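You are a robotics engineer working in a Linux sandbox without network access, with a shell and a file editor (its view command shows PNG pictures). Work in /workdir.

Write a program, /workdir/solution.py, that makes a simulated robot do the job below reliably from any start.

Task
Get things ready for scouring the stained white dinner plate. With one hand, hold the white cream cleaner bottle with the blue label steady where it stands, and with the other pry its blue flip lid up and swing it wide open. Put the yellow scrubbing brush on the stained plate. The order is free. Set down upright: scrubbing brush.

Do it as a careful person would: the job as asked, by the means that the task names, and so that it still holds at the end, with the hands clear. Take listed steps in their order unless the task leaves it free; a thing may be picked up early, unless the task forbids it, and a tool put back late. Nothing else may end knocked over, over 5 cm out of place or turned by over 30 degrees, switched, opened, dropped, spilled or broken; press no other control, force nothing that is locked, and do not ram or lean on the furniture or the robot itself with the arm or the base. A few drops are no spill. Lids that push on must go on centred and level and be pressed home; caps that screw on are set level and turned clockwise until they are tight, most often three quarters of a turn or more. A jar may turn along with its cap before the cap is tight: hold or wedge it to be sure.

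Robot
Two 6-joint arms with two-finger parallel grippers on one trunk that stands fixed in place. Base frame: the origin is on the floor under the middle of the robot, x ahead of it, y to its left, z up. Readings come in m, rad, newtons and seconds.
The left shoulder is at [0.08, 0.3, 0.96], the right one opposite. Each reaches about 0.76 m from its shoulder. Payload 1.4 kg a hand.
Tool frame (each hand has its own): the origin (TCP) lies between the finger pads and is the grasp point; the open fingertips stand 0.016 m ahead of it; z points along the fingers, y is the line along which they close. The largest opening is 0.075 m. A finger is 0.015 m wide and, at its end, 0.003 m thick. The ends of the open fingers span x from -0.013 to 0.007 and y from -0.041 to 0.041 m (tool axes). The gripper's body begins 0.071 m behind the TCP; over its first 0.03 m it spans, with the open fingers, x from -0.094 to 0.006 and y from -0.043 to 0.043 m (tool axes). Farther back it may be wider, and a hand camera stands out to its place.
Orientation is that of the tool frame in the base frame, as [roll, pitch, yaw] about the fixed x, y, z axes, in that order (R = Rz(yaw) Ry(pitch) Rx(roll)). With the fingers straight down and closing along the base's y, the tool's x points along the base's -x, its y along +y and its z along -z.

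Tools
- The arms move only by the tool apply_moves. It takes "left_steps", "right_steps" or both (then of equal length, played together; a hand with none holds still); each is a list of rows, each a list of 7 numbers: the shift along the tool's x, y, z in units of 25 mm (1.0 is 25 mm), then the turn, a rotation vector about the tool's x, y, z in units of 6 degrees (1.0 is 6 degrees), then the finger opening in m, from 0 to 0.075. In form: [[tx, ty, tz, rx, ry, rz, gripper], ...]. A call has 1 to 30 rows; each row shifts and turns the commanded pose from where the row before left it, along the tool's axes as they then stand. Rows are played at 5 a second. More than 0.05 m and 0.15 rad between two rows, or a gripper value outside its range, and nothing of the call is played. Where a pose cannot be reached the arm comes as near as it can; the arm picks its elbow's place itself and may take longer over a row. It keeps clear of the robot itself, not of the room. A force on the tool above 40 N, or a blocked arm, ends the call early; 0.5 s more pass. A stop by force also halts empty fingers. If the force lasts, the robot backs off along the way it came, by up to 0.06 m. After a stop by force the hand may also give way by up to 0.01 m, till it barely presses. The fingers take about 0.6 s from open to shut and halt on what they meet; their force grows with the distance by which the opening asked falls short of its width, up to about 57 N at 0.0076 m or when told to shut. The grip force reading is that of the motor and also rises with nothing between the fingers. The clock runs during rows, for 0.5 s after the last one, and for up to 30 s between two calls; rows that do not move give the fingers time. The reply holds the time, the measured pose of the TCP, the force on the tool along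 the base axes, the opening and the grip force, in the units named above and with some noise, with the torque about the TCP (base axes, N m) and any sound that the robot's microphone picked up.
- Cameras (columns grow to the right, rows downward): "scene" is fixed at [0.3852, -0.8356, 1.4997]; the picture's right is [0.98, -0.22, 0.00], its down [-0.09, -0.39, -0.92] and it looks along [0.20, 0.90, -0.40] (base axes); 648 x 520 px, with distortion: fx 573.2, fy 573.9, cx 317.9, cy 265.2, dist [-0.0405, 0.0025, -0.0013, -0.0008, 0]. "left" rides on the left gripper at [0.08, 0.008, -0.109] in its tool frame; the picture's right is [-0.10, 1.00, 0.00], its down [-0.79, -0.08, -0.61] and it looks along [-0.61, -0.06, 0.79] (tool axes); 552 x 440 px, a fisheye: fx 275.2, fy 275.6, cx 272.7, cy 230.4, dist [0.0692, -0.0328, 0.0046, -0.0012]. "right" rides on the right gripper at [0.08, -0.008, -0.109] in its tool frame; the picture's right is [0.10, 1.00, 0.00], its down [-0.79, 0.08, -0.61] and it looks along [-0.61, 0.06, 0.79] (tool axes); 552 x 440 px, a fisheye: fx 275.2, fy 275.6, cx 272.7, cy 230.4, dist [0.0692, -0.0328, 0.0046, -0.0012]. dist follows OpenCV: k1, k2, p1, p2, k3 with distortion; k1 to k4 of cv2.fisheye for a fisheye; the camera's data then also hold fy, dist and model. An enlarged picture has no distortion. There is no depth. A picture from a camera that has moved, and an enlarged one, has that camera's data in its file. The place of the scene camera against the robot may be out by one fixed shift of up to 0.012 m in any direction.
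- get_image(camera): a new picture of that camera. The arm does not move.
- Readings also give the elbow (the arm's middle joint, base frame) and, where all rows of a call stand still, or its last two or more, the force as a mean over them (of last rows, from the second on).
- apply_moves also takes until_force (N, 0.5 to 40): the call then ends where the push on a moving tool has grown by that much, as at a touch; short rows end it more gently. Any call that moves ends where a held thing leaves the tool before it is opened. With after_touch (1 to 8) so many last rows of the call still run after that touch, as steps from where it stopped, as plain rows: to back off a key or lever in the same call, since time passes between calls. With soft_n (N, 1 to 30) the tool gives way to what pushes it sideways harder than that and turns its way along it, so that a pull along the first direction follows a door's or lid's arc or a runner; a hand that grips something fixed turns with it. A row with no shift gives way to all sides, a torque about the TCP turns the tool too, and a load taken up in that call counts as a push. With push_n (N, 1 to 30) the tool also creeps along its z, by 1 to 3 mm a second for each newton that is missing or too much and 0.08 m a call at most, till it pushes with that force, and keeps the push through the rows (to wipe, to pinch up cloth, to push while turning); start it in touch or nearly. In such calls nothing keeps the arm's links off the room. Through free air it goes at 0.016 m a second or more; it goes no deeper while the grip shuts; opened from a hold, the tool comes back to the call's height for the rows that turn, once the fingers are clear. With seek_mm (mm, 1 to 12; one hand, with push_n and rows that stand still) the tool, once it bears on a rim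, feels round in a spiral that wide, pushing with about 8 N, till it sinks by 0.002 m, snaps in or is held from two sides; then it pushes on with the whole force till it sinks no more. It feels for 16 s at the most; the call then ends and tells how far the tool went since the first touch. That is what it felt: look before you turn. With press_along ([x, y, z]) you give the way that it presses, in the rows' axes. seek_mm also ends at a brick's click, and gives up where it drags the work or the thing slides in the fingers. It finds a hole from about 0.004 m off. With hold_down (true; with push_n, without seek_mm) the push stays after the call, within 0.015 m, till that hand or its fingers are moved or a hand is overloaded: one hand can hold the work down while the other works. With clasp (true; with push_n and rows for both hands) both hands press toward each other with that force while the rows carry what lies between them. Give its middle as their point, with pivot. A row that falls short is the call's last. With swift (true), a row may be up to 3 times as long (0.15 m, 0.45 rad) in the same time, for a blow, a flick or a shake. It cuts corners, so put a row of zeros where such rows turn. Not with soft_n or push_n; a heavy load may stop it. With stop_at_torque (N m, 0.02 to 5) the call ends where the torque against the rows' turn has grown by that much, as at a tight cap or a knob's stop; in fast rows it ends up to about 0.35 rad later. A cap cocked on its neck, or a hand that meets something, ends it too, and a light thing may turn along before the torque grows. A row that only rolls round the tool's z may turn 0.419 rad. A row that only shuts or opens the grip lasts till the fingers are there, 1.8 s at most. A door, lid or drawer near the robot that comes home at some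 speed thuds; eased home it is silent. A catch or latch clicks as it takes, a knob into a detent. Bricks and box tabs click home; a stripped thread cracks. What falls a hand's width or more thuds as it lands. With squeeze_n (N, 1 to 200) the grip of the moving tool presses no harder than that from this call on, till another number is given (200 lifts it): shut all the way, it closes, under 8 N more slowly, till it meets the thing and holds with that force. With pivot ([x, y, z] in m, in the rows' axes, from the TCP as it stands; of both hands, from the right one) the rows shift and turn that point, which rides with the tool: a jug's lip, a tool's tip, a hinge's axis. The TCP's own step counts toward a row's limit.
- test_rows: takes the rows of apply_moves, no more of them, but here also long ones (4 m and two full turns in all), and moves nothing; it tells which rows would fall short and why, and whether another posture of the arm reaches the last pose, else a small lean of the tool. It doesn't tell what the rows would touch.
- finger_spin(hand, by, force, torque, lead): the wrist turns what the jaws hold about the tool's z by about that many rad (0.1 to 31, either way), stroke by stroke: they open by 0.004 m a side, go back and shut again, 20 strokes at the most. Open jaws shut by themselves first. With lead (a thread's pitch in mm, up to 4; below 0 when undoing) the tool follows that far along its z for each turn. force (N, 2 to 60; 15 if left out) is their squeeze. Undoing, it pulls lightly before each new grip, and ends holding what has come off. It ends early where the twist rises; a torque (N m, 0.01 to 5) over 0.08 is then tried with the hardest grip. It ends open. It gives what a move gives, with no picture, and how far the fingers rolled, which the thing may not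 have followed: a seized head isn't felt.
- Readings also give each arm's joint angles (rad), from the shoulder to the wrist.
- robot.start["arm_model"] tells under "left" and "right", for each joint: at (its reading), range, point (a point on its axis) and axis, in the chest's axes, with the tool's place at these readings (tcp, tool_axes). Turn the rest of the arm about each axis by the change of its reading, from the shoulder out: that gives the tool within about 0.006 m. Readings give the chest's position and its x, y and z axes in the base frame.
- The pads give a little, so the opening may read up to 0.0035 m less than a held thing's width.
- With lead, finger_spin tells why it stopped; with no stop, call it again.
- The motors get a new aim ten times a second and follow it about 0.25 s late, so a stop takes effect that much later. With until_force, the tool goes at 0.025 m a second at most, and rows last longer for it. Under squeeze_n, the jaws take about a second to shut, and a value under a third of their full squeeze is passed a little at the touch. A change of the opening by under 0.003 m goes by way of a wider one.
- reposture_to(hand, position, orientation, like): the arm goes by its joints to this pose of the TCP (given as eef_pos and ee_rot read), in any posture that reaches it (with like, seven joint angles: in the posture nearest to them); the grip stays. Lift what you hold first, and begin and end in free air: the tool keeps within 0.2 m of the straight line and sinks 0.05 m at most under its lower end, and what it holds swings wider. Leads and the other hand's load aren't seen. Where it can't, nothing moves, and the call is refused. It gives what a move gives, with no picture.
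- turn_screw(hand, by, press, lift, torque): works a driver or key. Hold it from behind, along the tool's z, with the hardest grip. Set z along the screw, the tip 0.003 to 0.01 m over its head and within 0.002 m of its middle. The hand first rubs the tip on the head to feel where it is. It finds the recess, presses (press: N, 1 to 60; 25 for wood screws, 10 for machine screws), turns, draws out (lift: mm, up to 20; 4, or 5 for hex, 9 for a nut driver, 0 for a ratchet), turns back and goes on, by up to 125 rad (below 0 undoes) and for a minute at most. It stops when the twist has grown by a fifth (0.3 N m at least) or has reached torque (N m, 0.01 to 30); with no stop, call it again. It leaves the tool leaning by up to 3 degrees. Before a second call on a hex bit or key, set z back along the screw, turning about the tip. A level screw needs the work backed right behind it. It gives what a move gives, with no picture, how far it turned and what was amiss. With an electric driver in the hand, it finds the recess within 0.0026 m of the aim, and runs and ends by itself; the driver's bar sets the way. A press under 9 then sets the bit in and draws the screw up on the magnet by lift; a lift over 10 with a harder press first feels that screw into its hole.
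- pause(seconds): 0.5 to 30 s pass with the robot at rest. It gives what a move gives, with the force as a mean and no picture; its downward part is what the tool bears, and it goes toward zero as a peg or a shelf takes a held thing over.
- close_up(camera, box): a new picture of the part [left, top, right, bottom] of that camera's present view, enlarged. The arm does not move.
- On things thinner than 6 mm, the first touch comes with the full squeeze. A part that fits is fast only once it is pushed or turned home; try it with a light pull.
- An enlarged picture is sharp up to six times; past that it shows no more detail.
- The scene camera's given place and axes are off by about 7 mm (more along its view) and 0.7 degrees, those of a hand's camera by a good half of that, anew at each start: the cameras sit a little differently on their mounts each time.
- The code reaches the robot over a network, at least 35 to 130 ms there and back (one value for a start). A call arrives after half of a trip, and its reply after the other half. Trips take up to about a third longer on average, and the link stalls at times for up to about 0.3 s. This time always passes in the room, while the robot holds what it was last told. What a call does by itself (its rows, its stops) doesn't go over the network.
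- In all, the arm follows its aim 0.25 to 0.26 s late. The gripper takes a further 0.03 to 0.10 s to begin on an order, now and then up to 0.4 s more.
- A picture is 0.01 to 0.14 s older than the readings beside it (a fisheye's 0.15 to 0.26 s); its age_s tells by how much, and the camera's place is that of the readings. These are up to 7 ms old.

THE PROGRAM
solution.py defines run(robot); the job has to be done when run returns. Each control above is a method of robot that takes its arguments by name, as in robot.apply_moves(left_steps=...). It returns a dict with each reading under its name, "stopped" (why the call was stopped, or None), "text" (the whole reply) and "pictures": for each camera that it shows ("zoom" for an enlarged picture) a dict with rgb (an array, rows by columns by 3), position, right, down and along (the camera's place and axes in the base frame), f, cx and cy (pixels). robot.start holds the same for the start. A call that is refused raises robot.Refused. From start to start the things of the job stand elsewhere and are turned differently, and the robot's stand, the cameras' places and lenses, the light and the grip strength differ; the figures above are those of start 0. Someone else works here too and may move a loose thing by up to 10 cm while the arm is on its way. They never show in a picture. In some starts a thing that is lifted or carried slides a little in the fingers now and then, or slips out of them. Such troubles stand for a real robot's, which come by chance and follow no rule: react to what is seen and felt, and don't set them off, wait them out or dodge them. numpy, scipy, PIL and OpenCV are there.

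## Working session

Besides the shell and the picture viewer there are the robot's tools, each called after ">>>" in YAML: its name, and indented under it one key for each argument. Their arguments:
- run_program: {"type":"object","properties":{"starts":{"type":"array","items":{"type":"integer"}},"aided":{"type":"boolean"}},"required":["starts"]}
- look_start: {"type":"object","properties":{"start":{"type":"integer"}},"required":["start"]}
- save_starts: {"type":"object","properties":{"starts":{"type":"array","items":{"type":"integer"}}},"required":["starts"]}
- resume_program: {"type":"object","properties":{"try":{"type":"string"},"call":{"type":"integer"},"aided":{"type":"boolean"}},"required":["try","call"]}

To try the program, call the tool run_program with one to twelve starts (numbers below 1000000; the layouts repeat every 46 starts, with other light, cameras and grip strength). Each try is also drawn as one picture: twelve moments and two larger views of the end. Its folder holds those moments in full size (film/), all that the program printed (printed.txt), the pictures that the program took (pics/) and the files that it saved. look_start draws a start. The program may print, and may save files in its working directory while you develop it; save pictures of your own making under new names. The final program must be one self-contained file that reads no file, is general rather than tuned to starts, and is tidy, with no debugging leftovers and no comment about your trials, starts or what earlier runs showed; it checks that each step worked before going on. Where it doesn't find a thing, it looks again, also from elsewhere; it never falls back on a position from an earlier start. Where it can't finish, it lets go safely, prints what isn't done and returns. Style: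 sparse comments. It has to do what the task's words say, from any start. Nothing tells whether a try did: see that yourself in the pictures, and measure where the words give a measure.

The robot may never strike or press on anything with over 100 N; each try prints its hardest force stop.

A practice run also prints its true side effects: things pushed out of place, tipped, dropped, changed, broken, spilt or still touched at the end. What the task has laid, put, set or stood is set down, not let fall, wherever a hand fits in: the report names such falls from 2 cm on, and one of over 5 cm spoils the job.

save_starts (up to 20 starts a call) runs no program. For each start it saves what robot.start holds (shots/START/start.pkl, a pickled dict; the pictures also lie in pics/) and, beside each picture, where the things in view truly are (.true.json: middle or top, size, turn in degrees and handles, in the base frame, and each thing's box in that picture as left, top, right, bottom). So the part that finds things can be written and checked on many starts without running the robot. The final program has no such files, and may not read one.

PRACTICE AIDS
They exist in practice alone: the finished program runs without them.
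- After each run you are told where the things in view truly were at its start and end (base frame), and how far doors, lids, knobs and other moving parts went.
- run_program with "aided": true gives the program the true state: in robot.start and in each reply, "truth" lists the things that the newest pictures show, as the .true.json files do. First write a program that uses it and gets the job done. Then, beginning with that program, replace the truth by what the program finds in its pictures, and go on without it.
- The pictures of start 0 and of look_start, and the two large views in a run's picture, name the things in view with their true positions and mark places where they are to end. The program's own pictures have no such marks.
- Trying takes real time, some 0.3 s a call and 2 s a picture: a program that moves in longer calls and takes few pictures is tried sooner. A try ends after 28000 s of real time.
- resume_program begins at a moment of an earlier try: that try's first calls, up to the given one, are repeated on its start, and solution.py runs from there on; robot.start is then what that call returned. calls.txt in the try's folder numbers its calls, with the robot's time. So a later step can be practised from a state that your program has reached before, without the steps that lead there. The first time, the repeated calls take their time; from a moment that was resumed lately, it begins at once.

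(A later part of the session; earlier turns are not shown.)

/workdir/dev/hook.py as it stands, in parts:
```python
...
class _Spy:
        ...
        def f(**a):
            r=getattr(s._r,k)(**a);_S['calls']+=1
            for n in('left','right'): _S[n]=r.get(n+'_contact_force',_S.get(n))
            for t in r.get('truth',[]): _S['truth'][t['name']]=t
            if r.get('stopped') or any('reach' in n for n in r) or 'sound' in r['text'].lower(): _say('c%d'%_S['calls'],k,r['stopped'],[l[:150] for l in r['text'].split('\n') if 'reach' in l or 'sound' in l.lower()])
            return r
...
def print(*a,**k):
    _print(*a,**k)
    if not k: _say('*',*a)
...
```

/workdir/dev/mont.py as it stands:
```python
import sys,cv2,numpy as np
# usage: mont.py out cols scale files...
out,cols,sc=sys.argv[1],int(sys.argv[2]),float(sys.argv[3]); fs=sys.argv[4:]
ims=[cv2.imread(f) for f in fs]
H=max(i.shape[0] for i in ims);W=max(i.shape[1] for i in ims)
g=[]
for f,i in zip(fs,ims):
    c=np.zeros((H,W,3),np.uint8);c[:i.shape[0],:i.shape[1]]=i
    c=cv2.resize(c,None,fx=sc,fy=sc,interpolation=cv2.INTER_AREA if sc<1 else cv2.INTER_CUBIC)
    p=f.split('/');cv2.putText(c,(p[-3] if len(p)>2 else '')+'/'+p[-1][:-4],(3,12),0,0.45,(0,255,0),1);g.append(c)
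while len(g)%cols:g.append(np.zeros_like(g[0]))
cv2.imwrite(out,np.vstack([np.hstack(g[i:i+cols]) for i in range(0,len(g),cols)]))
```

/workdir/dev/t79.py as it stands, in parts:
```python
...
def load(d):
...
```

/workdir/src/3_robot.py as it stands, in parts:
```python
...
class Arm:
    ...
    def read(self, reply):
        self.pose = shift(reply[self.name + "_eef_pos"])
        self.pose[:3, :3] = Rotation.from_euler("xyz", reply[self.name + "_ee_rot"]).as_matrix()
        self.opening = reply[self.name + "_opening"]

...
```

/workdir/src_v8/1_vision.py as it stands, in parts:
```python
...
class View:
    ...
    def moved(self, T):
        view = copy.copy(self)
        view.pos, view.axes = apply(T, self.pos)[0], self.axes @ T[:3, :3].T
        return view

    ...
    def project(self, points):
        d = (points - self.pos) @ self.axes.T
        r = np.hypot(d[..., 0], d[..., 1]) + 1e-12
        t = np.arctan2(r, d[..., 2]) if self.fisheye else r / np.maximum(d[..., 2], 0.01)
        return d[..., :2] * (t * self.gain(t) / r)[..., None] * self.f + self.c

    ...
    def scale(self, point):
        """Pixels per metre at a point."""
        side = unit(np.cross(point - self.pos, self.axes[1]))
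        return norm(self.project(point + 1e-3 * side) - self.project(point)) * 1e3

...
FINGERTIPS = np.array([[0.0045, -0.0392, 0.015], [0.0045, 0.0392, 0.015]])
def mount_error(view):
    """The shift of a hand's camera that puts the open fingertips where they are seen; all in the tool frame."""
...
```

```bash
cd /workdir && cat src/1_vision.py
```

```text
"""Sets the scrubbing brush on the stained plate, then holds the cream cleaner and opens its flip lid."""
import copy
from collections import namedtuple
from itertools import product

import cv2
import numpy as np
from numpy.linalg import inv, norm
from scipy.ndimage import gaussian_filter1d, map_coordinates
from scipy.spatial.distance import cdist
from scipy.spatial.transform import Rotation

X, Y, Z = np.eye(3)
COUNTER = 0.90


def unit(v):
    return v / (norm(v, axis=-1, keepdims=True) + 1e-12)


def wrap(degrees):
    return (degrees + 180) % 360 - 180


def azimuth(v):
    return np.degrees(np.arctan2(v[1], v[0]))


def shift(offset):
    T = np.tile(np.eye(4), np.shape(offset)[:-1] + (1, 1))
    T[..., :3, 3] = offset
    return T


def spin(axis, degrees):
    T = np.tile(np.eye(4), np.shape(degrees) + (1, 1))
    turns = np.multiply.outer(np.radians(np.ravel(degrees)), axis)
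    T[..., :3, :3] = Rotation.from_rotvec(turns).as_matrix().reshape(np.shape(degrees) + (3, 3))
    return T


def along(axis, lengths):
    return shift(np.multiply.outer(lengths, axis))


def apply(T, points):
    return np.atleast_2d(points) @ np.swapaxes(T[..., :3, :3], -1, -2) + T[..., None, :3, 3]


def carried(T, balls):
    centres = apply(T, balls[:, :3])
    return np.concatenate([centres, np.broadcast_to(balls[:, 3:], centres.shape[:-1] + (1,))], -1)


def frame(x):
    """Pose of a thing from its parameters: position, lean about the base's x and y, yaw (degrees)."""
    return shift(x[:3]) @ spin(x[3] * X + x[4] * Y, 1) @ spin(Z, x[5])


# ---------------------------------------------------------------- pictures

class View:
    def __init__(self, picture, offset=0.0):
        self.rgb = cv2.GaussianBlur(picture["rgb"].astype(np.float32), (0, 0), 0.8)
        self.size = np.array(self.rgb.shape[1::-1])
        self.pos = np.array(picture["position"], float) + offset
        u, _, v = np.linalg.svd(np.array([picture["right"], picture["down"], picture["along"]], float))
        self.axes = u @ v
        self.f = np.array([picture["f"], picture.get("fy", picture["f"])])
        self.c = np.array([picture["cx"], picture["cy"]])
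        self.fisheye = picture.get("model") == "fisheye"
        self.k = list(picture.get("dist", []))[:4 if self.fisheye else 2]
        self.clear = np.ones(self.rgb.shape[:2], np.float32)

    def hide(self, balls, target):
        """Leaves out the pixels covered by those of the balls that are nearer than the target."""
        centres = balls[:, :3] - self.pos
        tangent = norm(centres, axis=1) ** 2 - balls[:, 3] ** 2
        near = (tangent > 0) & (norm(centres[:, :2], axis=1) < norm((target - self.pos)[:2]))
        rays = self.ray(np.stack(np.meshgrid(*(np.arange(1.5, n, 4) for n in self.size)), -1))
        free = (rays @ centres[near].T < np.sqrt(tangent[near])).all(-1)
        self.clear = cv2.resize(free.astype(np.float32), tuple(self.size))
        return self

    def moved(self, T):
        view = copy.copy(self)
        view.pos, view.axes = apply(T, self.pos)[0], self.axes @ T[:3, :3].T
        return view

    def gain(self, t):
        return np.polyval(self.k[::-1] + [1], np.minimum(t * t, 2.5))

    def project(self, points):
        d = (points - self.pos) @ self.axes.T
        r = np.hypot(d[..., 0], d[..., 1]) + 1e-12
        t = np.arctan2(r, d[..., 2]) if self.fisheye else r / np.maximum(d[..., 2], 0.01)
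        return d[..., :2] * (t * self.gain(t) / r)[..., None] * self.f + self.c

    def ray(self, uv):
        m = (uv - self.c) / self.f
        t = r = norm(m, axis=-1, keepdims=True) + 1e-12
        for _ in range(8):
            t = r / self.gain(t)
        t = t if self.fisheye else np.arctan(t)
        return np.concatenate([m / r * np.sin(t), np.cos(t)], -1) @ self.axes

    def scale(self, point):
        """Pixels per metre at a point."""
        side = unit(np.cross(point - self.pos, self.axes[1]))
        return norm(self.project(point + 1e-3 * side) - self.project(point)) * 1e3

    def inside(self, uv, margin=0):
        return np.all((uv >= margin) & (uv <= self.size - 1 - margin), -1)

    def box(self, points, margin):
        """Left, top, right and bottom of the pixels within a margin (m) of the points."""
        uv, r = self.project(np.atleast_2d(points)), max(margin * self.scale(np.atleast_2d(points).mean(0)), 12)
        corners = np.clip(uv.min(0) - r, 0, self.size - 24), np.clip(uv.max(0) + r, 24, self.size)
        return np.hstack(corners).astype(int).tolist()


def sample(image, uv):
    if image.ndim == 3:
        return np.stack([sample(image[..., k], uv) for k in range(image.shape[2])], -1)
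    return map_coordinates(image, [uv[..., 1], uv[..., 0]], order=1, mode="nearest")


def shrink(image, size):
    return cv2.resize(image, tuple(size), interpolation=cv2.INTER_AREA)


def ramp(x, low, high):
    return np.clip((x - low) / (high - low), 0, 1)


def blue(rgb):
    r, b = np.maximum(rgb[..., 0], 0.75 * rgb[..., 1]), rgb[..., 2]
    grey = (abs(b - r) < 0.15 * r) & (r > 50)
    if grey.any():
        b = b * np.median(r[grey] / b[grey])
    return ramp((b - r) / (b + r + 30), 0.05, 0.17)


def yellow(rgb):
    r, g, b = rgb[..., 0], rgb[..., 1], rgb[..., 2]
    warm = np.minimum(r, g)
    return ramp((warm - b) / (warm + b + 40), 0.10, 0.24) * ramp(r / (g + 1), 0.92, 1.0) * ramp(warm, 35, 60)


def china(rgb):
    """White, or the yellow of a brush that stands on it."""
    low, high = rgb.min(-1), rgb.max(-1)
    white = ramp(low / np.percentile(low[::4, ::4], 98), 0.35, 0.6) * ramp(low / (high + 1), 0.55, 0.7)
    return np.maximum(white, 0.6 * yellow(rgb))


class Silhouette:
    """A thing's coloured convex parts in a picture, less the blinds that hide them."""

    def __init__(self, view, thing, x):
        parts, blinds = thing.visible(apply(inv(frame(x)), view.pos)[0])
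        self.view, self.vertices = view, np.vstack(parts + blinds)
        self.blind = np.arange(len(parts + blinds)) >= len(parts)
        self.points = thing.placed(x, self.vertices)
        self.uv = np.clip(view.project(self.points), -9000, 9000).astype(np.float32)
        ends = np.cumsum([0] + [len(part) for part in parts + blinds])
        self.hulls = [a + cv2.convexHull(self.uv[a:b], returnPoints=False)[:, 0] for a, b in zip(ends, ends[1:])]

    def mask(self, size):
        mask = np.zeros(2 * size[::-1], np.uint8)
        for hull, blind in zip(self.hulls, self.blind):
            corners = (self.uv[hull] + 0.5) * 2 * size / self.view.size - 0.5
            cv2.fillConvexPoly(mask, np.round(corners * 16).astype(np.int32), 0 if blind else 255, shift=4)
        return shrink(mask, size).astype(np.float32) / 255

    def outline(self, gap):
        """Samples along the edge, a gap (m) apart: two vertices, the share of the second and the outward normal."""
        i, j = np.hstack(self.hulls), np.hstack([np.roll(hull, -1) for hull in self.hulls])
        owner = np.repeat(np.arange(len(self.hulls)), [len(hull) for hull in self.hulls])
        edge = self.uv[j] - self.uv[i]
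        length = norm(self.points[j] - self.points[i], axis=1) + 1e-9
        run = np.cumsum(length)
        at = np.arange(gap / 2, run[-1], gap)
        e = np.searchsorted(run, at)
        share, normal = np.c_[1 - (run[e] - at) / length[e]], unit(edge[e, ::-1] * [1, -1])
        probe = self.view.project(self.points[i[e]] * (1 - share) + self.points[j[e]] * share) + 0.3 * normal
        q = probe[:, None] - self.uv[i]
        firsts = np.searchsorted(owner, np.arange(len(self.hulls)))
        within = np.minimum.reduceat(edge[:, 0] * q[..., 1] - edge[:, 1] * q[..., 0], firsts, 1) > 0
        blind = self.blind[owner[e]]
        keep = (within.any(1) == blind) & ~within[:, self.blind].any(1)
        keep &= self.view.inside(probe, 4) & (sample(self.view.clear, probe) > 0.5)
        return i[e][keep], j[e][keep], share[keep], np.where(blind[:, None], -normal, normal)[keep]


def search(view, tone, thing, guesses, radius):
    """Slides the silhouette of each guess over the picture; gives (overlap, parameters), the best first."""
    found, maps = [], {}
    for x in guesses:
        middle = apply(frame(x), thing.middle)[0]
        px = view.scale(middle)
        step = max(1, int(px * thing.grain))
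        size, r = view.size // step, int(radius * px / step) + 1
        if step not in maps:
            maps[step] = [shrink(tone * view.clear, size), shrink(1 - view.clear, size)]
        mask = Silhouette(view, thing, x).mask(size)
        if mask.sum() < 20:
            continue
        u, v, w, h = cv2.boundingRect((mask > 0).astype(np.uint8))
        rim = int(0.02 * px / step) + 1
        mask = np.pad(mask[v:v + h, u:u + w], rim)
        around = cv2.dilate(mask, np.ones((2 * rim + 1, 2 * rim + 1))) - mask
        shown, hidden = (np.pad(m, r + rim)[v:v + h + 2 * (r + rim), u:u + w + 2 * (r + rim)] for m in maps[step])
        inner, outer, lost = (cv2.matchTemplate(image, template, cv2.TM_CCORR)
                              for image, template in ((shown, mask), (shown, around), (hidden, mask)))
        _, overlap, _, at = cv2.minMaxLoc(inner / (mask.sum() + outer - 0.8 * lost))
        ray = view.ray(view.project(middle) + (np.array(at) - r) * view.size / size)
        moved = view.pos + ray * norm(middle - view.pos) - middle
        found.append((overlap, np.r_[x[:3] + moved, x[3:]]))
    return sorted(found, key=lambda item: -item[0])


def fit(view, tone, thing, prior, spread, reaches, start=None):
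    """Pulls the silhouette onto the picture's edges; gives the share of it that matches and the parameters."""
    x, spread, match = np.array(prior if start is None else start, float), np.array(spread, float), 0.0
    px = view.scale(apply(frame(x), thing.middle)[0])
    for reach in np.maximum(np.array(reaches) * px, 2.5):
        shape = Silhouette(view, thing, x)
        i, j, share, normal = shape.outline(thing.grain)
        if len(i) < 12:
            return 0.0, x

        def pixels(y):
            points = thing.placed(y, shape.vertices)
            return view.project(points[i] * (1 - share) + points[j] * share)

        uv = pixels(x)
        t, dt = np.linspace(-2 * reach, 2 * reach, 41, retstep=True)
        line = uv[:, None] + t[:, None] * normal[:, None]
        if reach > max(0.0025 * px, 2.5):
            edge = np.maximum(-gaussian_filter1d(sample(tone, line), 1.2, axis=1, order=1), 0)
        else:
            slope = gaussian_filter1d(np.sqrt(sample(view.rgb, line) + 4), 1.2, axis=1, order=1)
            slope = norm(slope, axis=2) / dt
            sides = sample(tone, uv[:, None] + np.c_[[-2, -1, 1, 2]] * (0.001 * px + 1.5) * normal[:, None])
            edge = slope / (slope + 0.5) * ramp(sides[:, :2].max(1) - sides[:, 2:].min(1), 0, 0.4)[:, None]
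        k = np.argmax((edge * np.exp(-0.3 * (t / reach) ** 2))[:, 1:-1], 1) + 1
        a, b, c = (edge[np.arange(len(k)), k + d] for d in (-1, 0, 1))
        offset = t[k] + dt * np.clip(0.5 * (a - c) / (a - 2 * b + c - 1e-9), -1, 1)
        weight = ramp(b / (np.percentile(b, 75) + 1e-6), 0.15, 0.6)
        jac = np.stack([((pixels(x + 0.01 * d) - uv) * normal).sum(1) * 100 for d in np.diag(spread)], 1)
        noise, move = max(0.8, reach / 4), np.zeros(len(x))
        for n in range(8):
            miss = (offset - jac @ move) / noise / (1 + 3 / (1 + n))
            weighted = jac.T * weight / (1 + miss ** 2) ** 2 / noise ** 2 * min(1, 60 / len(i))
            move = np.linalg.solve(weighted @ jac + np.eye(len(x)), weighted @ offset + (prior - x) / spread)
        x = x + move * spread
        match = np.mean((weight > 0) & (abs(offset - jac @ move) < 1 + 0.0004 * px))
    return match, x


# ---------------------------------------------------------------- the things, as convex parts

def ring(radius, z, n=40):
    a = np.linspace(0, 2 * np.pi, n, endpoint=False)
    return np.column_stack([np.column_stack([np.cos(a), np.sin(a)]) * radius, np.full(n, z)])


class Thing:
    farthest, foot = 1.0, 0.0
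    least, likely, sure = 0.3, 0.45, 0.62  # qualities of a fit: to follow it, to accept it, to look no further

    def visible(self, eye):
        return self.parts, []

    def stances(self, x):
        """The ways it may rest there, each with the doubt that it must overcome."""
        return [(x, 0)]

    def whole(self, view, x):
        """Whether the view shows the part that tells it from other things of its colour."""
        return True

    def pose(self, x):
        return frame(x)

    def placed(self, x, vertices):
        return apply(self.pose(x), vertices)

    def corners(self, x):
        return self.placed(x, np.vstack(self.parts))

    def solid(self, x):
        return carried(self.pose(x), self.balls)


class Plate(Thing):
    name, colour, middle, grain, yaws = "plate", staticmethod(china), 0.02 * Z, 0.005, [0]
    parts = [np.vstack([ring(0.135, 0.024), ring(0.135, 0.021), ring(0.08, 0.0)])]
    balls = np.array([[*p, 0.014] for p in np.vstack([ring(0.122, 0.012, 36), ring(0.095, 0.006, 24)])])


class Brush(Thing):
    """The origin lies under its middle and x runs toward its point. A seventh parameter is its roll."""
    name, colour, middle, grain = "brush", staticmethod(yellow), 0.04 * Z, 0.003
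    yaws, farthest, least, sure = range(0, 360, 15), 0.9, 0.5, 0.75
    fallen, propped, leaning = 105.5, 80, 25  # its roll: handle on the counter, on the plate's rim, in the air
    bar, block = np.array([-0.0096, 0, 0.0743]), np.array([-0.005, 0.012, 0.018])
    balls = np.array([[x, 0, z, r] for x in np.linspace(-0.055, 0.05, 5) for z, r in ((0.025, 0.032), (0.066, 0.019))])

    def __init__(self):
        plan = np.array([[-81.6, 17], [-76.6, 23.2], [37.6, 31.6], [53.6, 28.6], [78.6, 8.3], [81.6, 4]])
        plan = np.vstack([plan, plan * [1, -1]])
        inner = plan - 2.4 * unit(plan * [0.2, 1])
        layers = ((inner, 23.3), (plan, 25.7), (plan, 33.3), (inner, 35.7))
        block = np.vstack([np.column_stack([edge, np.full(len(edge), z)]) for edge, z in layers])
        path = np.array([[-65.7, 35.7], [-66.7, 59.9], [-61.5, 70], [-51.7, 74.3],
                         [32.5, 74.3], [42.3, 70], [49.9, 59.9], [54.3, 35.7]])
        way = unit(np.diff(path, axis=0))
        way = unit(np.vstack([way[:1], way[1:] + way[:-1], way[-1:]]))
        c, s = ring(1, 0, 12).T[:2]
        cuts = [np.column_stack([p[0] - 9.7 * d[1] * c, 14.4 * s, p[1] + 9.7 * d[0] * c]) for p, d in zip(path, way)]
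        self.parts = [part / 1000 for part in [block] + [np.vstack(pair) for pair in zip(cuts, cuts[1:])]]

    def stances(self, x):
        rolls = (self.fallen, 0.05), (self.propped, 0.08), (self.leaning, 0.12)
        return [(np.r_[x[:6], 0], 0)] + [(np.r_[x[:6], way * roll], doubt) for roll, doubt in rolls for way in (1, -1)]

    def upright(self, x):
        return abs(x[6]) < 30

    def pose(self, x):
        side = x[6] / self.fallen
        return frame(x) @ shift([0, 0.04 * side, 0.037 * abs(side)]) @ spin(Y, -4.6 * abs(side)) @ spin(X, x[6])


class Cap(Thing):
    """The origin is the middle of the seam and the lid's tab faces -y. A seventh parameter is the lid's angle."""
    name, colour, middle, grain = "lid", staticmethod(blue), 0.01 * Z, 0.001
    hinge = np.array([0, 0.020, 0.002])
    lid = np.vstack([ring(0.01955, 0), ring(0.01955, 0.0085), ring(0.019, 0.0099), ring(0.0176, 0.0105)])
    tab = np.array(list(product((-0.006, 0.006), (-0.018, -0.0235), (0.003, 0.005))))
    parts = [lid, tab, np.vstack([ring(0.01955, 0), ring(0.01955, -0.0137)])]
    neck = np.vstack([ring(0.0168, -0.0137), ring(0.0175, -0.03)])
    shoulder = np.vstack([ring(0.017, -0.018), ring([0.0325, 0.0225], -0.042), ring([0.039, 0.0245], -0.056)])

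    def swing(self, degrees):
        return shift(self.hinge) @ spin(X, -degrees) @ shift(-self.hinge)

    def visible(self, eye):
        return self.parts[:3], [self.neck, self.shoulder] if eye[2] < -0.0137 else []

    def placed(self, x, vertices):
        n = len(self.lid) + len(self.tab)
        return super().placed(x, np.vstack([apply(self.swing(x[6]), vertices[:n]), vertices[n:]]))


class Bottle(Cap):
    """The cap with the blue of the front and back labels."""
    name, middle, grain, yaws, farthest = "bottle", -0.08 * Z, 0.002, range(0, 360, 15), 0.85
    foot = 0.205
    balls = np.array([[x, 0, z, 0.025] for x in (-0.017, 0.017) for z in np.linspace(-0.185, -0.06, 6)]
                     + [[0, 0, -0.035, 0.027], [0, 0, -0.003, 0.023]])

    def __init__(self):
        self.parts, self.normals = list(Cap.parts), []
        for side, half, top, bottom in ((-1, 0.0378, -0.071, -0.186), (1, 0.0345, -0.089, -0.180)):
            xs = half * np.array([-1, -0.91, -0.75, -0.45, 0, 0.45, 0.75, 0.91, 1])
            edge = np.column_stack([xs, side * 0.0234 * (1 - abs(xs / 0.04) ** 2.6) ** (1 / 2.6), 0 * xs])
            for k, (a, b) in enumerate(zip(edge, edge[1:])):
                solid = side < 0 or k in (0, 7)
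                for band in [(top, bottom)] if solid else [(top, top - 0.01), (bottom + 0.003, bottom)]:
                    self.parts.append(np.array([p + z * Z for p in (a, b) for z in band]))
                    self.normals.append(side * unit(np.cross(Z, b - a)))

    def visible(self, eye):
        cap, blinds = super().visible(eye)
        labels = [part for part, normal in zip(self.parts[3:], self.normals) if unit(eye - part[0]) @ normal > 0.03]
        return cap + labels, blinds[:1]

    def whole(self, view, x):
        return sample(blue(view.rgb), view.project(apply(frame(x), ring(0.012, -0.006)))).mean() > 0.3


PLATE, BRUSH, BOTTLE, CAP = Plate(), Brush(), Bottle(), Cap()
LID_ANGLES = range(0, 151, 10)


def standing(thing, xy, yaw=0.0):
    return np.array([*xy[:2], COUNTER + thing.foot, 0, 0, yaw] + [0] * (thing is not PLATE))


def turned(x, yaws):
    return [np.r_[x[:5], yaw, x[6:]] for yaw in yaws]


def candidates(view, thing):
    """Places on the counter where the thing may stand, the likeliest first."""
    tone, guesses, places = thing.colour(view.rgb), [], []
    for xy in product(np.arange(0.35, 0.96, 0.1), np.arange(-0.75, 0.56, 0.1)):
        x = standing(thing, xy)
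        middle = x[:3] + thing.middle
        left, top, right, bottom = view.box(middle, 0.05)
        ahead = unit(middle - view.pos) @ view.axes[2] > 0.5
        if ahead and view.inside(view.project(middle)) and tone[top:bottom, left:right].max() > 0.7:
            guesses += turned(x, thing.yaws[::3])
    for overlap, x in search(view, tone, thing, guesses, 0.06):
        ray = x[:3] + thing.middle - view.pos
        x[:3] += ray * (standing(thing, x)[2] - x[2]) / min(ray[2], -0.05)
        fresh = all(norm(x[:2] - other[:2]) > 0.1 for other in places)
        if overlap > 0.15 and fresh and norm(x[:2]) < thing.farthest:
            places.append(x)
    return places[:3]


def locate(view, thing, guesses, radius, spread):
    """Best fit near the guesses: its quality, from 0 to 1, and its parameters."""
    tone, best = thing.colour(view.rgb), (0.0, guesses[0])
    for _, x in search(view, tone, thing, guesses, radius)[:5]:
        prior = np.r_[guesses[0][:5], x[5:]]
        match, x = fit(view, tone, thing, prior, spread[:len(x)], [0.008, 0.006, 0.004, 0.003, 0.002, 0.001], x)
        for overlap, _ in search(view, tone, thing, [x], 0):
            best = max(best, (np.sqrt(match * max(overlap, 0)), x), key=lambda item: item[0])
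    return best


def locate_lid(view, x, angles):
    """Fits the cap at each of the lid's angles; those near x's own are preferred."""
    spread = [0.0012 if len(angles) == 1 else 0.003] * 3 + [1.5, 1.5, 2]
    fits = [locate(view, CAP, [np.r_[x[:6], angle]], 0.012, spread + [2 if angle > 8 else 0.2]) for angle in angles]
    return max(fits, key=lambda item: item[0] - 0.002 * min(abs(item[1][6] - x[6]), 35))


FINGERTIPS = np.array([[0.0045, -0.0392, 0.015], [0.0045, 0.0392, 0.015]])


def mount_error(view):
    """The shift of a hand's camera that puts the open fingertips where they are seen; all in the tool frame."""
    grey, across, known = view.rgb.mean(2), [], []
    for tip in FINGERTIPS:
        r = int(0.014 * view.scale(tip))
        left, top = np.maximum(view.project(tip).astype(int) - r, 0)
        patch = grey[top:top + 2 * r, left:left + 2 * r]
        _, labels = cv2.connectedComponents((patch < 0.55 * np.percentile(patch[:r // 2], 25)).astype(np.uint8))
        v, u = np.nonzero(labels == np.bincount(labels[-1], minlength=2)[1:].argmax() + 1)
        if len(v) < 100 or v.min() == 0:
            return None
        ray = view.ray(np.array([left + u[v < v.min() + r / 12].mean(), top + v.min()]))
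        across.append(np.eye(3) - np.outer(ray, ray))
        known.append(across[-1] @ (tip - view.pos))
    error, residual = np.linalg.lstsq(np.vstack(across), np.hstack(known), rcond=None)[:2]
    return error if residual[0] < 0.002 ** 2 and norm(error) < 0.025 else None
```

```bash
cd /workdir && cd runs/080_start1317 && ls pics | sed -n 1,400p | tr '\n' ' ' | cut -c1-1500; sed -n 120,132p calls.txt | cut -c1-200; cd ../..; python dev/mont.py dev/m.png 3 1 runs/080_start1317/fit25.jpg runs/080_start1317/fit92.jpg runs/080_start1317/fit93.jpg
```

```text
000_left.json 000_left.png 000_right.json 000_right.png 000_scene.json 000_scene.png 004_left.json 004_left.png 005_zoom.json 005_zoom.png 010_right.json 010_right.png 011_zoom.json 011_zoom.png 014_scene.json 014_scene.png 015_zoom.json 015_zoom.png 016_scene.json 016_scene.png 017_zoom.json 017_zoom.png 018_scene.json 018_scene.png 019_zoom.json 019_zoom.png 023_zoom.json 023_zoom.png 026_zoom.json 026_zoom.png 027_zoom.json 027_zoom.png 030_zoom.json 030_zoom.png 034_zoom.json 034_zoom.png 058_zoom.json 058_zoom.png 059_zoom.json 059_zoom.png 076_scene.json 076_scene.png 077_zoom.json 077_zoom.png 078_scene.json 078_scene.png 079_zoom.json 079_zoom.png 080_scene.json 080_scene.png 081_zoom.json 081_zoom.png 085_zoom.json 085_zoom.png 087_zoom.json 087_zoom.png 088_zoom.json 088_zoom.png 097_zoom.json 097_zoom.png 100_zoom.json 100_zoom.png 111_zoom.json 111_zoom.png 117_zoom.json 117_zoom.png 125_zoom.json 125_zoom.png 131_zoom.json 131_zoom.png 137_zoom.json 137_zoom.png 145_zoom.json 145_zoom.png 148_zoom.json 148_zoom.png 157_zoom.json 157_zoom.png 161_scene.json 161_scene.png 162_zoom.json 162_zoom.png 163_scene.json 163_scene.png 164_zoom.json 164_zoom.png 165_zoom.json 165_zoom.png 166_scene.json 166_scene.png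 167_zoom.json 167_zoom.png 170_zoom.json 170_zoom.png 172_zoom.json 172_zoom.png 173_zoom.json 173_zoom.png 179_zoom.json 179_zoom.png 182_zoom.json 182_zoom.png 193_zoom.json 193_zoom.png 200_zoom.json 200_zoom.png 204_zoom.json 204_zoom.png 211_zoom.json 211_
120 177.9 s apply_moves
121 178.1 s close_up
122 179.0 s apply_moves
123 181.4 s apply_moves
124 181.6 s close_up
125 183.0 s apply_moves
126 185.2 s apply_moves
127 186.8 s apply_moves
128 189.2 s apply_moves
129 194.4 s apply_moves
130 195.4 s apply_moves
131 195.6 s close_up
132 197.3 s apply_moves
```

View /workdir/dev/m.png

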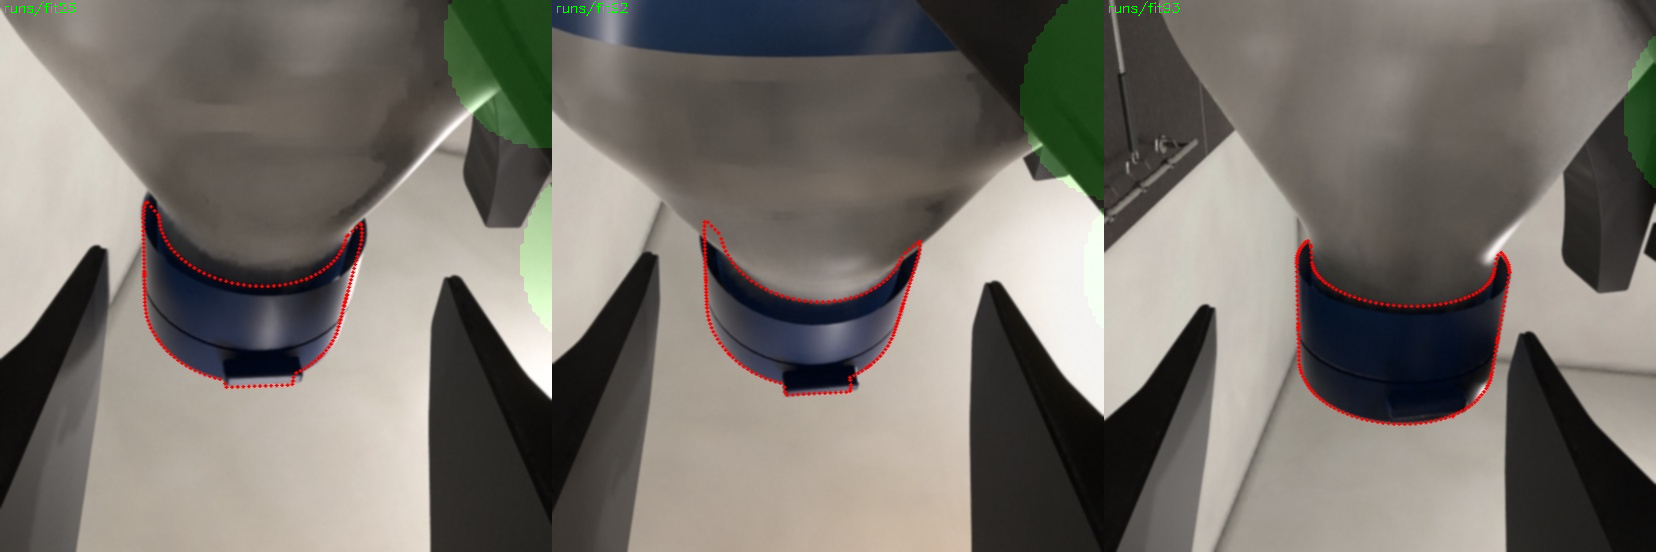

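```bash
cd /workdir && cat > dev/t93.py <<'E'
import sys,json,pickle,numpy as np,cv2
from PIL import Image
ns={}
exec(''.join(open('src/%s'%f).read() for f in ('1_vision.py','2_plan.py','3_robot.py')),ns)
globals().update(ns)
d='runs/080_start1317/'
p=pickle.load(open(d+'fit25.pkl','rb'))
print(type(p), [type(a) for a in p] if isinstance(p,(list,tuple)) else p.keys())
print(open(d+'pics/011_zoom.json').read())
E
python dev/t93.py; grep -h "mount" runs/07[5-9]*/dbg.txt runs/080*/dbg.txt | awk '{print}' | sort | uniq | head -80; ls dev/*.py | tr '\n' ' '; cat dev/build.sh; python dev/mont.py dev/m.png 2 1 runs/080_start1317/pics/011_zoom.png runs/080_start1317/pics/005_zoom.png
```

```text
<class 'tuple'> [<class 'dict'>, <class 'str'>, <class 'list'>, <class 'list'>, <class 'NoneType'>, <class 'numpy.float64'>, <class 'numpy.ndarray'>, <class 'numpy.ndarray'>]
{"position": [0.1682, -0.4517, 1.1744], "right": [0.8709, 0.4804, -0.1033], "down": [-0.3313, 0.7292, 0.5988], "along": [0.363, -0.4872, 0.7943], "f": 552.8, "cx": 276.3, "cy": 342.3, "age_s": 0.192}
  mount left [ 0.4 -0.6 -6.7]
  mount left [ 0.4 -4.6 -2.6]
  mount left [ 1.1  2.4 -2.6]
  mount left [ 2.   3.8 -3.7]
  mount left [ 2.6 -7.4 -2.9]
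  mount left [ 2.7 -7.3 -2.7]
  mount left [ 3.3  2.6 -5.4]
  mount left [ 3.3 -1.5 -6.4]
  mount left [ 6.8  1.4 -5.1]
  mount left [-0.2  2.3 -2.5]
  mount left [-0.4  6.4 -4.1]
  mount left [-0.6 -1.4 -4.9]
  mount left [-0.7  3.2  0.8]
  mount left [-0.9  1.1  4.6]
  mount left [-1.6  0.8 -0.7]
  mount left [-1.6  0.9 -0.7]
  mount left [-1.9 -2.5  3.3]
  mount left [-2.1 -2.5 -3. ]
  mount left [-2.6  1.1  2.2]
  mount left [-3.6 -2.4  2.6]
  mount left [-3.7 -1.   3.3]
  mount left [-5.   0.7  1.6]
  mount left [-5.1 -1.3  4.1]
  mount left [-5.4 -0.7  2.8]
  mount left [-6.  -1.6 -0.2]
  mount right [  7.3   2.9 -13.1]
  mount right [ 0.3 -3.8 -0. ]
  mount right [ 2.9  0.1 -6.2]
  mount right [ 3.1  0.2 -6.4]
  mount right [ 3.1  0.3 -1. ]
  mount right [ 3.6 -0.1 -3.4]
  mount right [-0.2  1.7 -2.5]
  mount right [-0.4  0.6 -1.8]
  mount right [-0.4 -3.3 -0.6]
  mount right [-1.   0.5  3.6]
  mount right [-1.3  3.5 -3.9]
  mount right [-1.4  3.8  3.3]
  mount right [-1.7  4.7  3.8]
  mount right [-1.8 -0.4  3.4]
  mount right [-1.9 -0.2  3.7]
  mount right [-2.   1.9 -3.5]
  mount right [-2.5 -3.1  1.1]
  mount right [-4.1 -0.7  0.9]
  mount right [-4.6  0.7 -1.9]
  mount right [-4.7 -2.1  4.6]
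  mount right [-4.9  0.1 -0.1]
  mount right [-5.5 -2.8  0.5]
  mount right [-6.   3.4  2.4]
  mount right [-6.2  2.8  4.7]
  mount right [0.7 0.9 1.5]
dev/base.py dev/botfit.py dev/brushfit.py dev/capdim.py dev/data.py dev/e50.py dev/e51.py dev/ed.py dev/exp.py dev/far_hook.py dev/final_v5.py dev/final_v6.py dev/final_v8.py dev/finger_hook.py dev/hook.py dev/kin.py dev/lay.py dev/lay_hook.py dev/lean_hook.py dev/lidlog.py dev/mont.py dev/pry_hook.py dev/reach.py dev/refit.py dev/roll_hook.py dev/showlog.py dev/sum.py dev/summ.py dev/t1.py dev/t10.py dev/t11.py dev/t12.py dev/t13.py dev/t14.py dev/t15.py dev/t16.py dev/t17.py dev/t18.py dev/t19.py dev/t2.py dev/t20.py dev/t21.py dev/t22.py dev/t23.py dev/t24.py dev/t25.py dev/t26.py dev/t26b.py dev/t27.py dev/t28.py dev/t29.py dev/t3.py dev/t30.py dev/t31.py dev/t32.py dev/t33.py dev/t34.py dev/t35.py dev/t36.py dev/t37.py dev/t38.py dev/t39.py dev/t4.py dev/t40.py dev/t5.py dev/t50.py dev/t51.py dev/t52.py dev/t53.py dev/t6.py dev/t60.py dev/t61.py dev/t62.py dev/t7.py dev/t70.py dev/t71.py dev/t72.py dev/t73.py dev/t74.py dev/t75.py dev/t76.py dev/t77.py dev/t78.py dev/t79.py dev/t8.py dev/t80.py dev/t9.py dev/t90.py dev/t91.py dev/t92.py dev/t93.py dev/util.py dev/v.py dev/v2.py dev/vis.py dev/x_hook.py cd /workdir; cat src/[0-9]*.py > solution.py
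if [ "$1" != final ]; then cat dev/hook.py >> solution.py; echo "_VERBOSE=${1:-0}" >> solution.py; [ -n "$2" ] && cat $2 >> solution.py; fi; python -c "import ast;ast.parse(open('solution.py').read())"
```

View /workdir/dev/m.png

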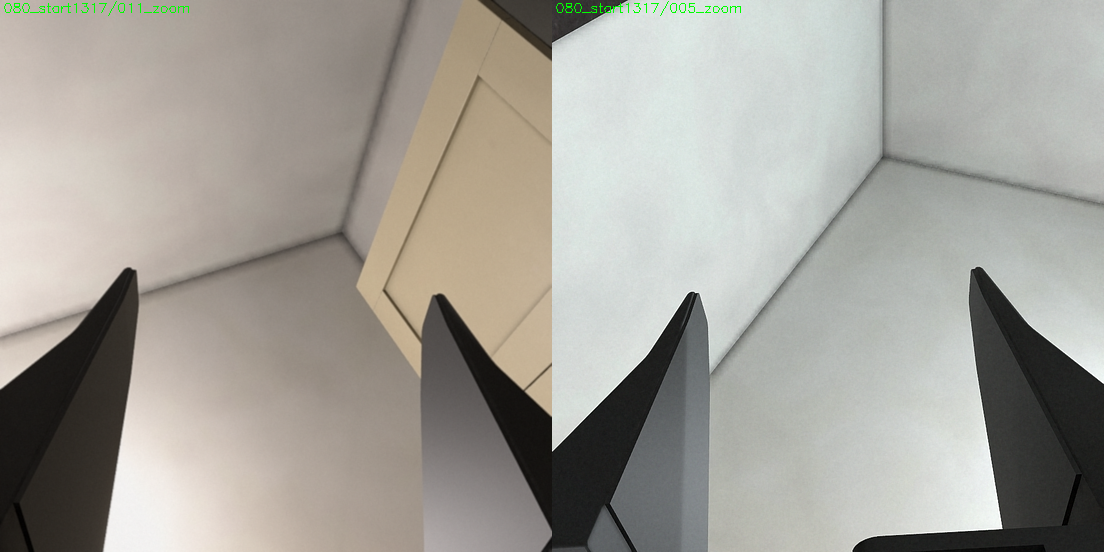

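```bash
cd /workdir && grep -l mount_error dev/*.py | tr '\n' ' '; cat > dev/t93.py <<'E'
import sys,json,pickle,numpy as np,cv2
from PIL import Image
ns={}
exec(''.join(open('src/%s'%f).read() for f in ('1_vision.py','2_plan.py','3_robot.py')),ns)
globals().update(ns)
d='runs/080_start1317/'
def load(n):
    p=json.load(open(d+'pics/'+n+'.json'));p['rgb']=np.array(Image.open(d+'pics/'+n+'.png').convert('RGB'));return p
full=View(load('010_right'));z=View(load('011_zoom'))
# tool frame from the camera's nominal mount
A=np.array([[0.10,1.0,0],[-0.79,0.08,-0.61],[-0.61,0.06,0.79]]);u,_,v=np.linalg.svd(A);A=u@v
R=full.axes.T@A;T=np.eye(4);T[:3,:3]=R;T[:3,3]=full.pos-R@[0.08,-0.008,-0.109]
view=z.moved(inv(T));print(mount_error(view))
grey=view.rgb.mean(2);out=load('011_zoom')['rgb'].copy()
for tip in FINGERTIPS:
    r = int(0.014 * view.scale(tip))
    left, top = np.maximum(view.project(tip).astype(int) - r, 0)
    patch = grey[top:top + 2 * r, left:left + 2 * r]
    _, labels = cv2.connectedComponents((patch < 0.55 * np.percentile(patch[:r // 2], 25)).astype(np.uint8))
    v, u = np.nonzero(labels == np.bincount(labels[-1], minlength=2)[1:].argmax() + 1)
    out[top+v,left+u,0]=200
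    print(view.project(tip),[left + u[v < v.min() + r / 12].mean(), top + v.min()],r)
    cv2.circle(out,tuple(view.project(tip).astype(int).tolist()),3,(0,255,0),-1)
Image.fromarray(out).resize((1104,1104)).save('dev/m.png')
E
python dev/t93.py
```

```text
dev/final_v5.py dev/final_v6.py dev/final_v8.py dev/t5.py [ 0.00731051  0.00272232 -0.01317212]
[126.70118004 269.2515591 ] [np.float64(128.61111111111111), np.int64(268)] 56
[425.05264671 294.98349769] [np.float64(399.8666666666667), np.int64(290)] 54
```

View /workdir/dev/m.png

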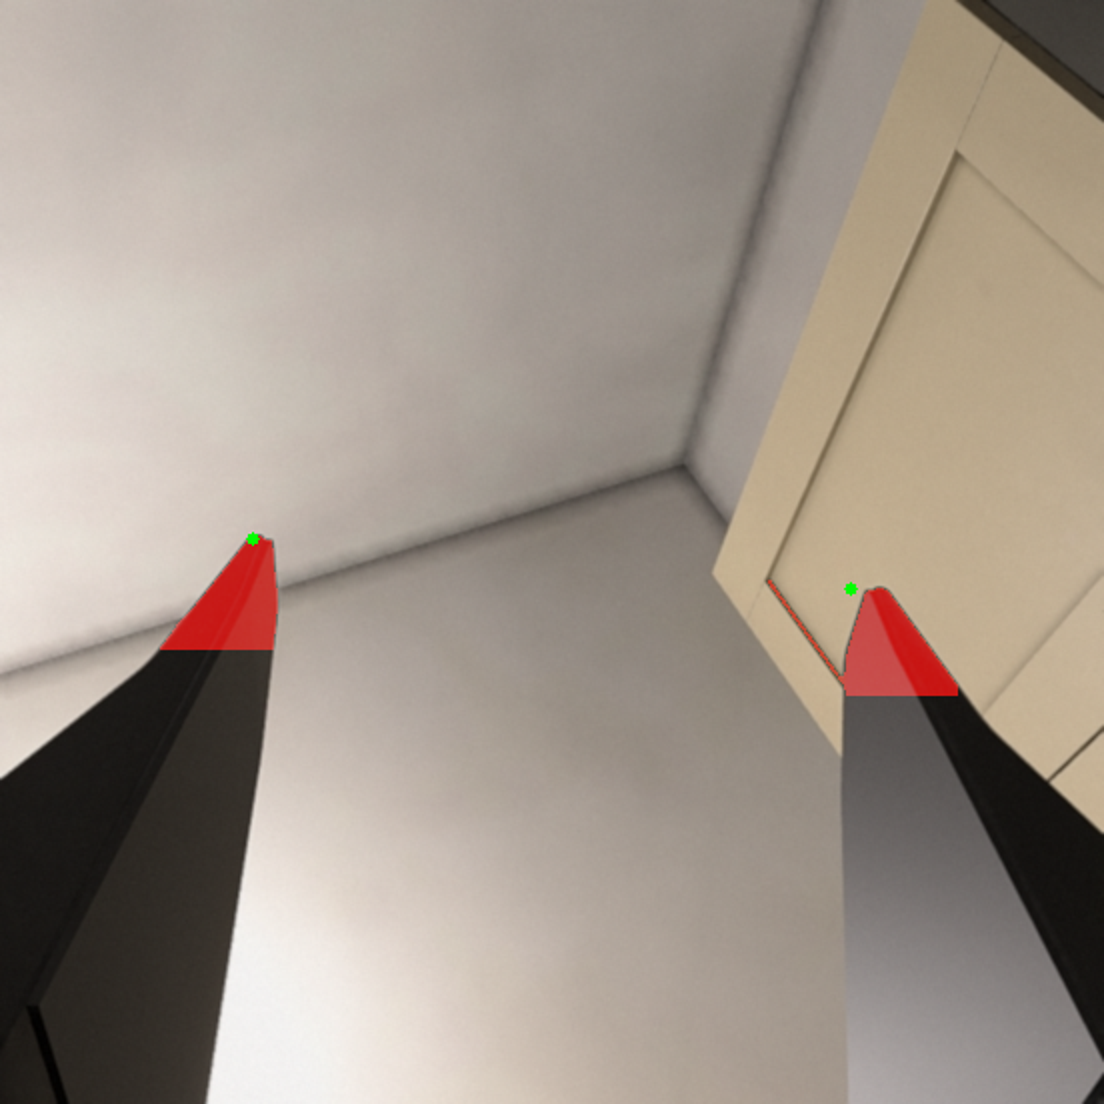

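```bash
cd /workdir && cp -r src src_v9 && cat > dev/t94.py <<'E'
import sys,json,glob,os,numpy as np,cv2
from PIL import Image
ns={}
exec(''.join(open('src/%s'%f).read() for f in ('1_vision.py','2_plan.py','3_robot.py')),ns)
globals().update(ns)
def me(view,k):
    grey, across, known = view.rgb.mean(2), [], []
    for tip in FINGERTIPS:
        r = int(0.014 * view.scale(tip))
        left, top = np.maximum(view.project(tip).astype(int) - r, 0)
        patch = grey[top:top + 2 * r, left:left + 2 * r]
        dark=(patch < 0.55 * np.percentile(patch[:r // 2], 25)).astype(np.uint8)
        if k: dark=cv2.morphologyEx(dark,cv2.MORPH_OPEN,cv2.getStructuringElement(cv2.MORPH_ELLIPSE,(k,k)))
        _, labels = cv2.connectedComponents(dark)
        v, u = np.nonzero(labels == np.bincount(labels[-1], minlength=2)[1:].argmax() + 1)
        if len(v) < 100 or v.min() == 0:
            return None
        ray = view.ray(np.array([left + u[v < v.min() + r / 12].mean(), top + v.min()]))
        across.append(np.eye(3) - np.outer(ray, ray))
        known.append(across[-1] @ (tip - view.pos))
    error, residual = np.linalg.lstsq(np.vstack(across), np.hstack(known), rcond=None)[:2]
    return error if residual[0] < 0.002 ** 2 and norm(error) < 0.025 else None
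def load(d,n):
    p=json.load(open(d+n+'.json'));p['rgb']=np.array(Image.open(d+n+'.png').convert('RGB'));return p
seen=set();D=[];E=[]
for d in sorted(glob.glob('runs/0[4-9]*_start*/pics/'))[::-1]:
    st=d.split('start')[1]
    if st in seen: continue
    seen.add(st)
    names=sorted(f[:-5] for f in os.listdir(d) if f.endswith('.json'))
    for name,s in (('left',-1),('right',1)):
        c=[i for i,n in enumerate(names) if n.endswith(name) and not n.startswith('000') and int(n[:3])<20]
        if not c or not names[c[0]+1].endswith('zoom'): continue
        try: full=View(load(d,names[c[0]]));z=View(load(d,names[c[0]+1]))
        except Exception as e: continue
        A=np.array([[0.10*s,1.0,0],[-0.79,0.08*s,-0.61],[-0.61,0.06*s,0.79]]);u,_,v=np.linalg.svd(A);A=u@v
        R=full.axes.T@A;T=np.eye(4);T[:3,:3]=R;T[:3,3]=full.pos-R@[0.08,-0.008*s,-0.109]
        view=z.moved(inv(T));a,b=me(view,0),me(view,7)
        if a is None or b is None or norm(a-b)>0.001 or norm(b)>0.011: print(d,name,names[c[0]+1],None if a is None else (a*1e3).round(1),None if b is None else (b*1e3).round(1))
        else: D.append(b-a);E.append(b)
print(len(D),np.mean(D,0)*1e3,np.std(D,0)*1e3,np.mean(E,0)*1e3,np.std(E,0)*1e3)
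E
python dev/t94.py
```

```text
runs/080_start1330/pics/ left 005_zoom [-5.6 -2.2  1.6] None
runs/080_start1317/pics/ right 011_zoom [  7.3   2.7 -13.2] [-3.3 -1.6  4.6]
runs/079_start1390/pics/ right 011_zoom None [ 1.7 -3.   2.2]
runs/071_start1340/pics/ right 011_zoom [-4.8  3.6  9.7] [-4.9  3.6  9.8]
runs/064_start823/pics/ right 011_zoom None [ 5.  -2.4 -3.1]
runs/064_start817/pics/ right 011_zoom None [ 3.3 -1.1  4.5]
runs/064_start806/pics/ right 011_zoom [ 6.7  6.7 -8.8] [-3.2  1.9  8.5]
runs/063_start792/pics/ right 011_zoom [  7.9  10.5 -15.6] [-3.1  4.8  4. ]
runs/063_start783/pics/ right 011_zoom [ 4.4  3.9 -4.1] [-1.1  1.4  5. ]
runs/062_start734/pics/ right 011_zoom None [-2.4  1.6 -3.8]
runs/062_start732/pics/ left 005_zoom [-3.1  0.5  6.3] [-1.9 -0.3  7.1]
runs/062_start722/pics/ right 011_zoom None [-6.   0.6  2.4]
runs/061_start711/pics/ right 011_zoom [-10.2   3.9   8. ] [-10.3   3.9   8.1]
runs/060_start597/pics/ left 005_zoom [-7.  -1.1  9.7] [-7.1 -1.   9.9]
runs/060_start577/pics/ left 005_zoom [-9.2 -3.1 11.7] [-9.3 -3.1 11.8]
runs/060_start562/pics/ right 011_zoom [-3.8  0.6 -2.9] [-5.3 -0.  -0.4]
runs/059_start346/pics/ right 011_zoom [ 2.1  2.  -3.7] [ 0.2  1.2 -0.7]
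runs/057_start363/pics/ right 011_zoom None [-4.1  2.7  2.2]
runs/057_start317/pics/ right 011_zoom None [ 3.6 -0.4  1.6]
runs/055_start240/pics/ right 011_zoom None [-2.5  3.1  4.7]
runs/055_start228/pics/ right 011_zoom None [-0.1  0.6 -5.4]
runs/055_start226/pics/ left 005_zoom [-2.7 -0.5  3.1] [-1.4 -1.2  3.3]
runs/055_start225/pics/ right 011_zoom None [ 0.5 -1.1 -0.7]
runs/055_start223/pics/ right 011_zoom [-5.3 -3.   9.5] [-5.4 -3.   9.7]
runs/054_start213/pics/ right 011_zoom [-4.8 -0.7  4.5] [-7.5 -1.8  8.8]
runs/054_start210/pics/ right 011_zoom None [ 0.7 -2.9  4.6]
runs/054_start208/pics/ right 011_zoom [-7.2  5.   8.7] [-7.3  5.   8.9]
runs/044_start190/pics/ left 005_zoom [-8.5 -0.5  7.4] [-8.6 -0.5  7.5]
runs/043_start183/pics/ right 011_zoom [-8.5  0.3  8.4] [-8.5  0.4  8.5]
runs/040_start117/pics/ left 005_zoom [-9.8 -3.3  7.8] [-9.9 -3.3  8. ]
401 [-0.06984738  0.00140683  0.11954796] [0.0467813  0.02444945 0.07960136] [-1.60234009  0.15838106 -0.45967546] [3.22799869 2.56145202 3.75709874]
```

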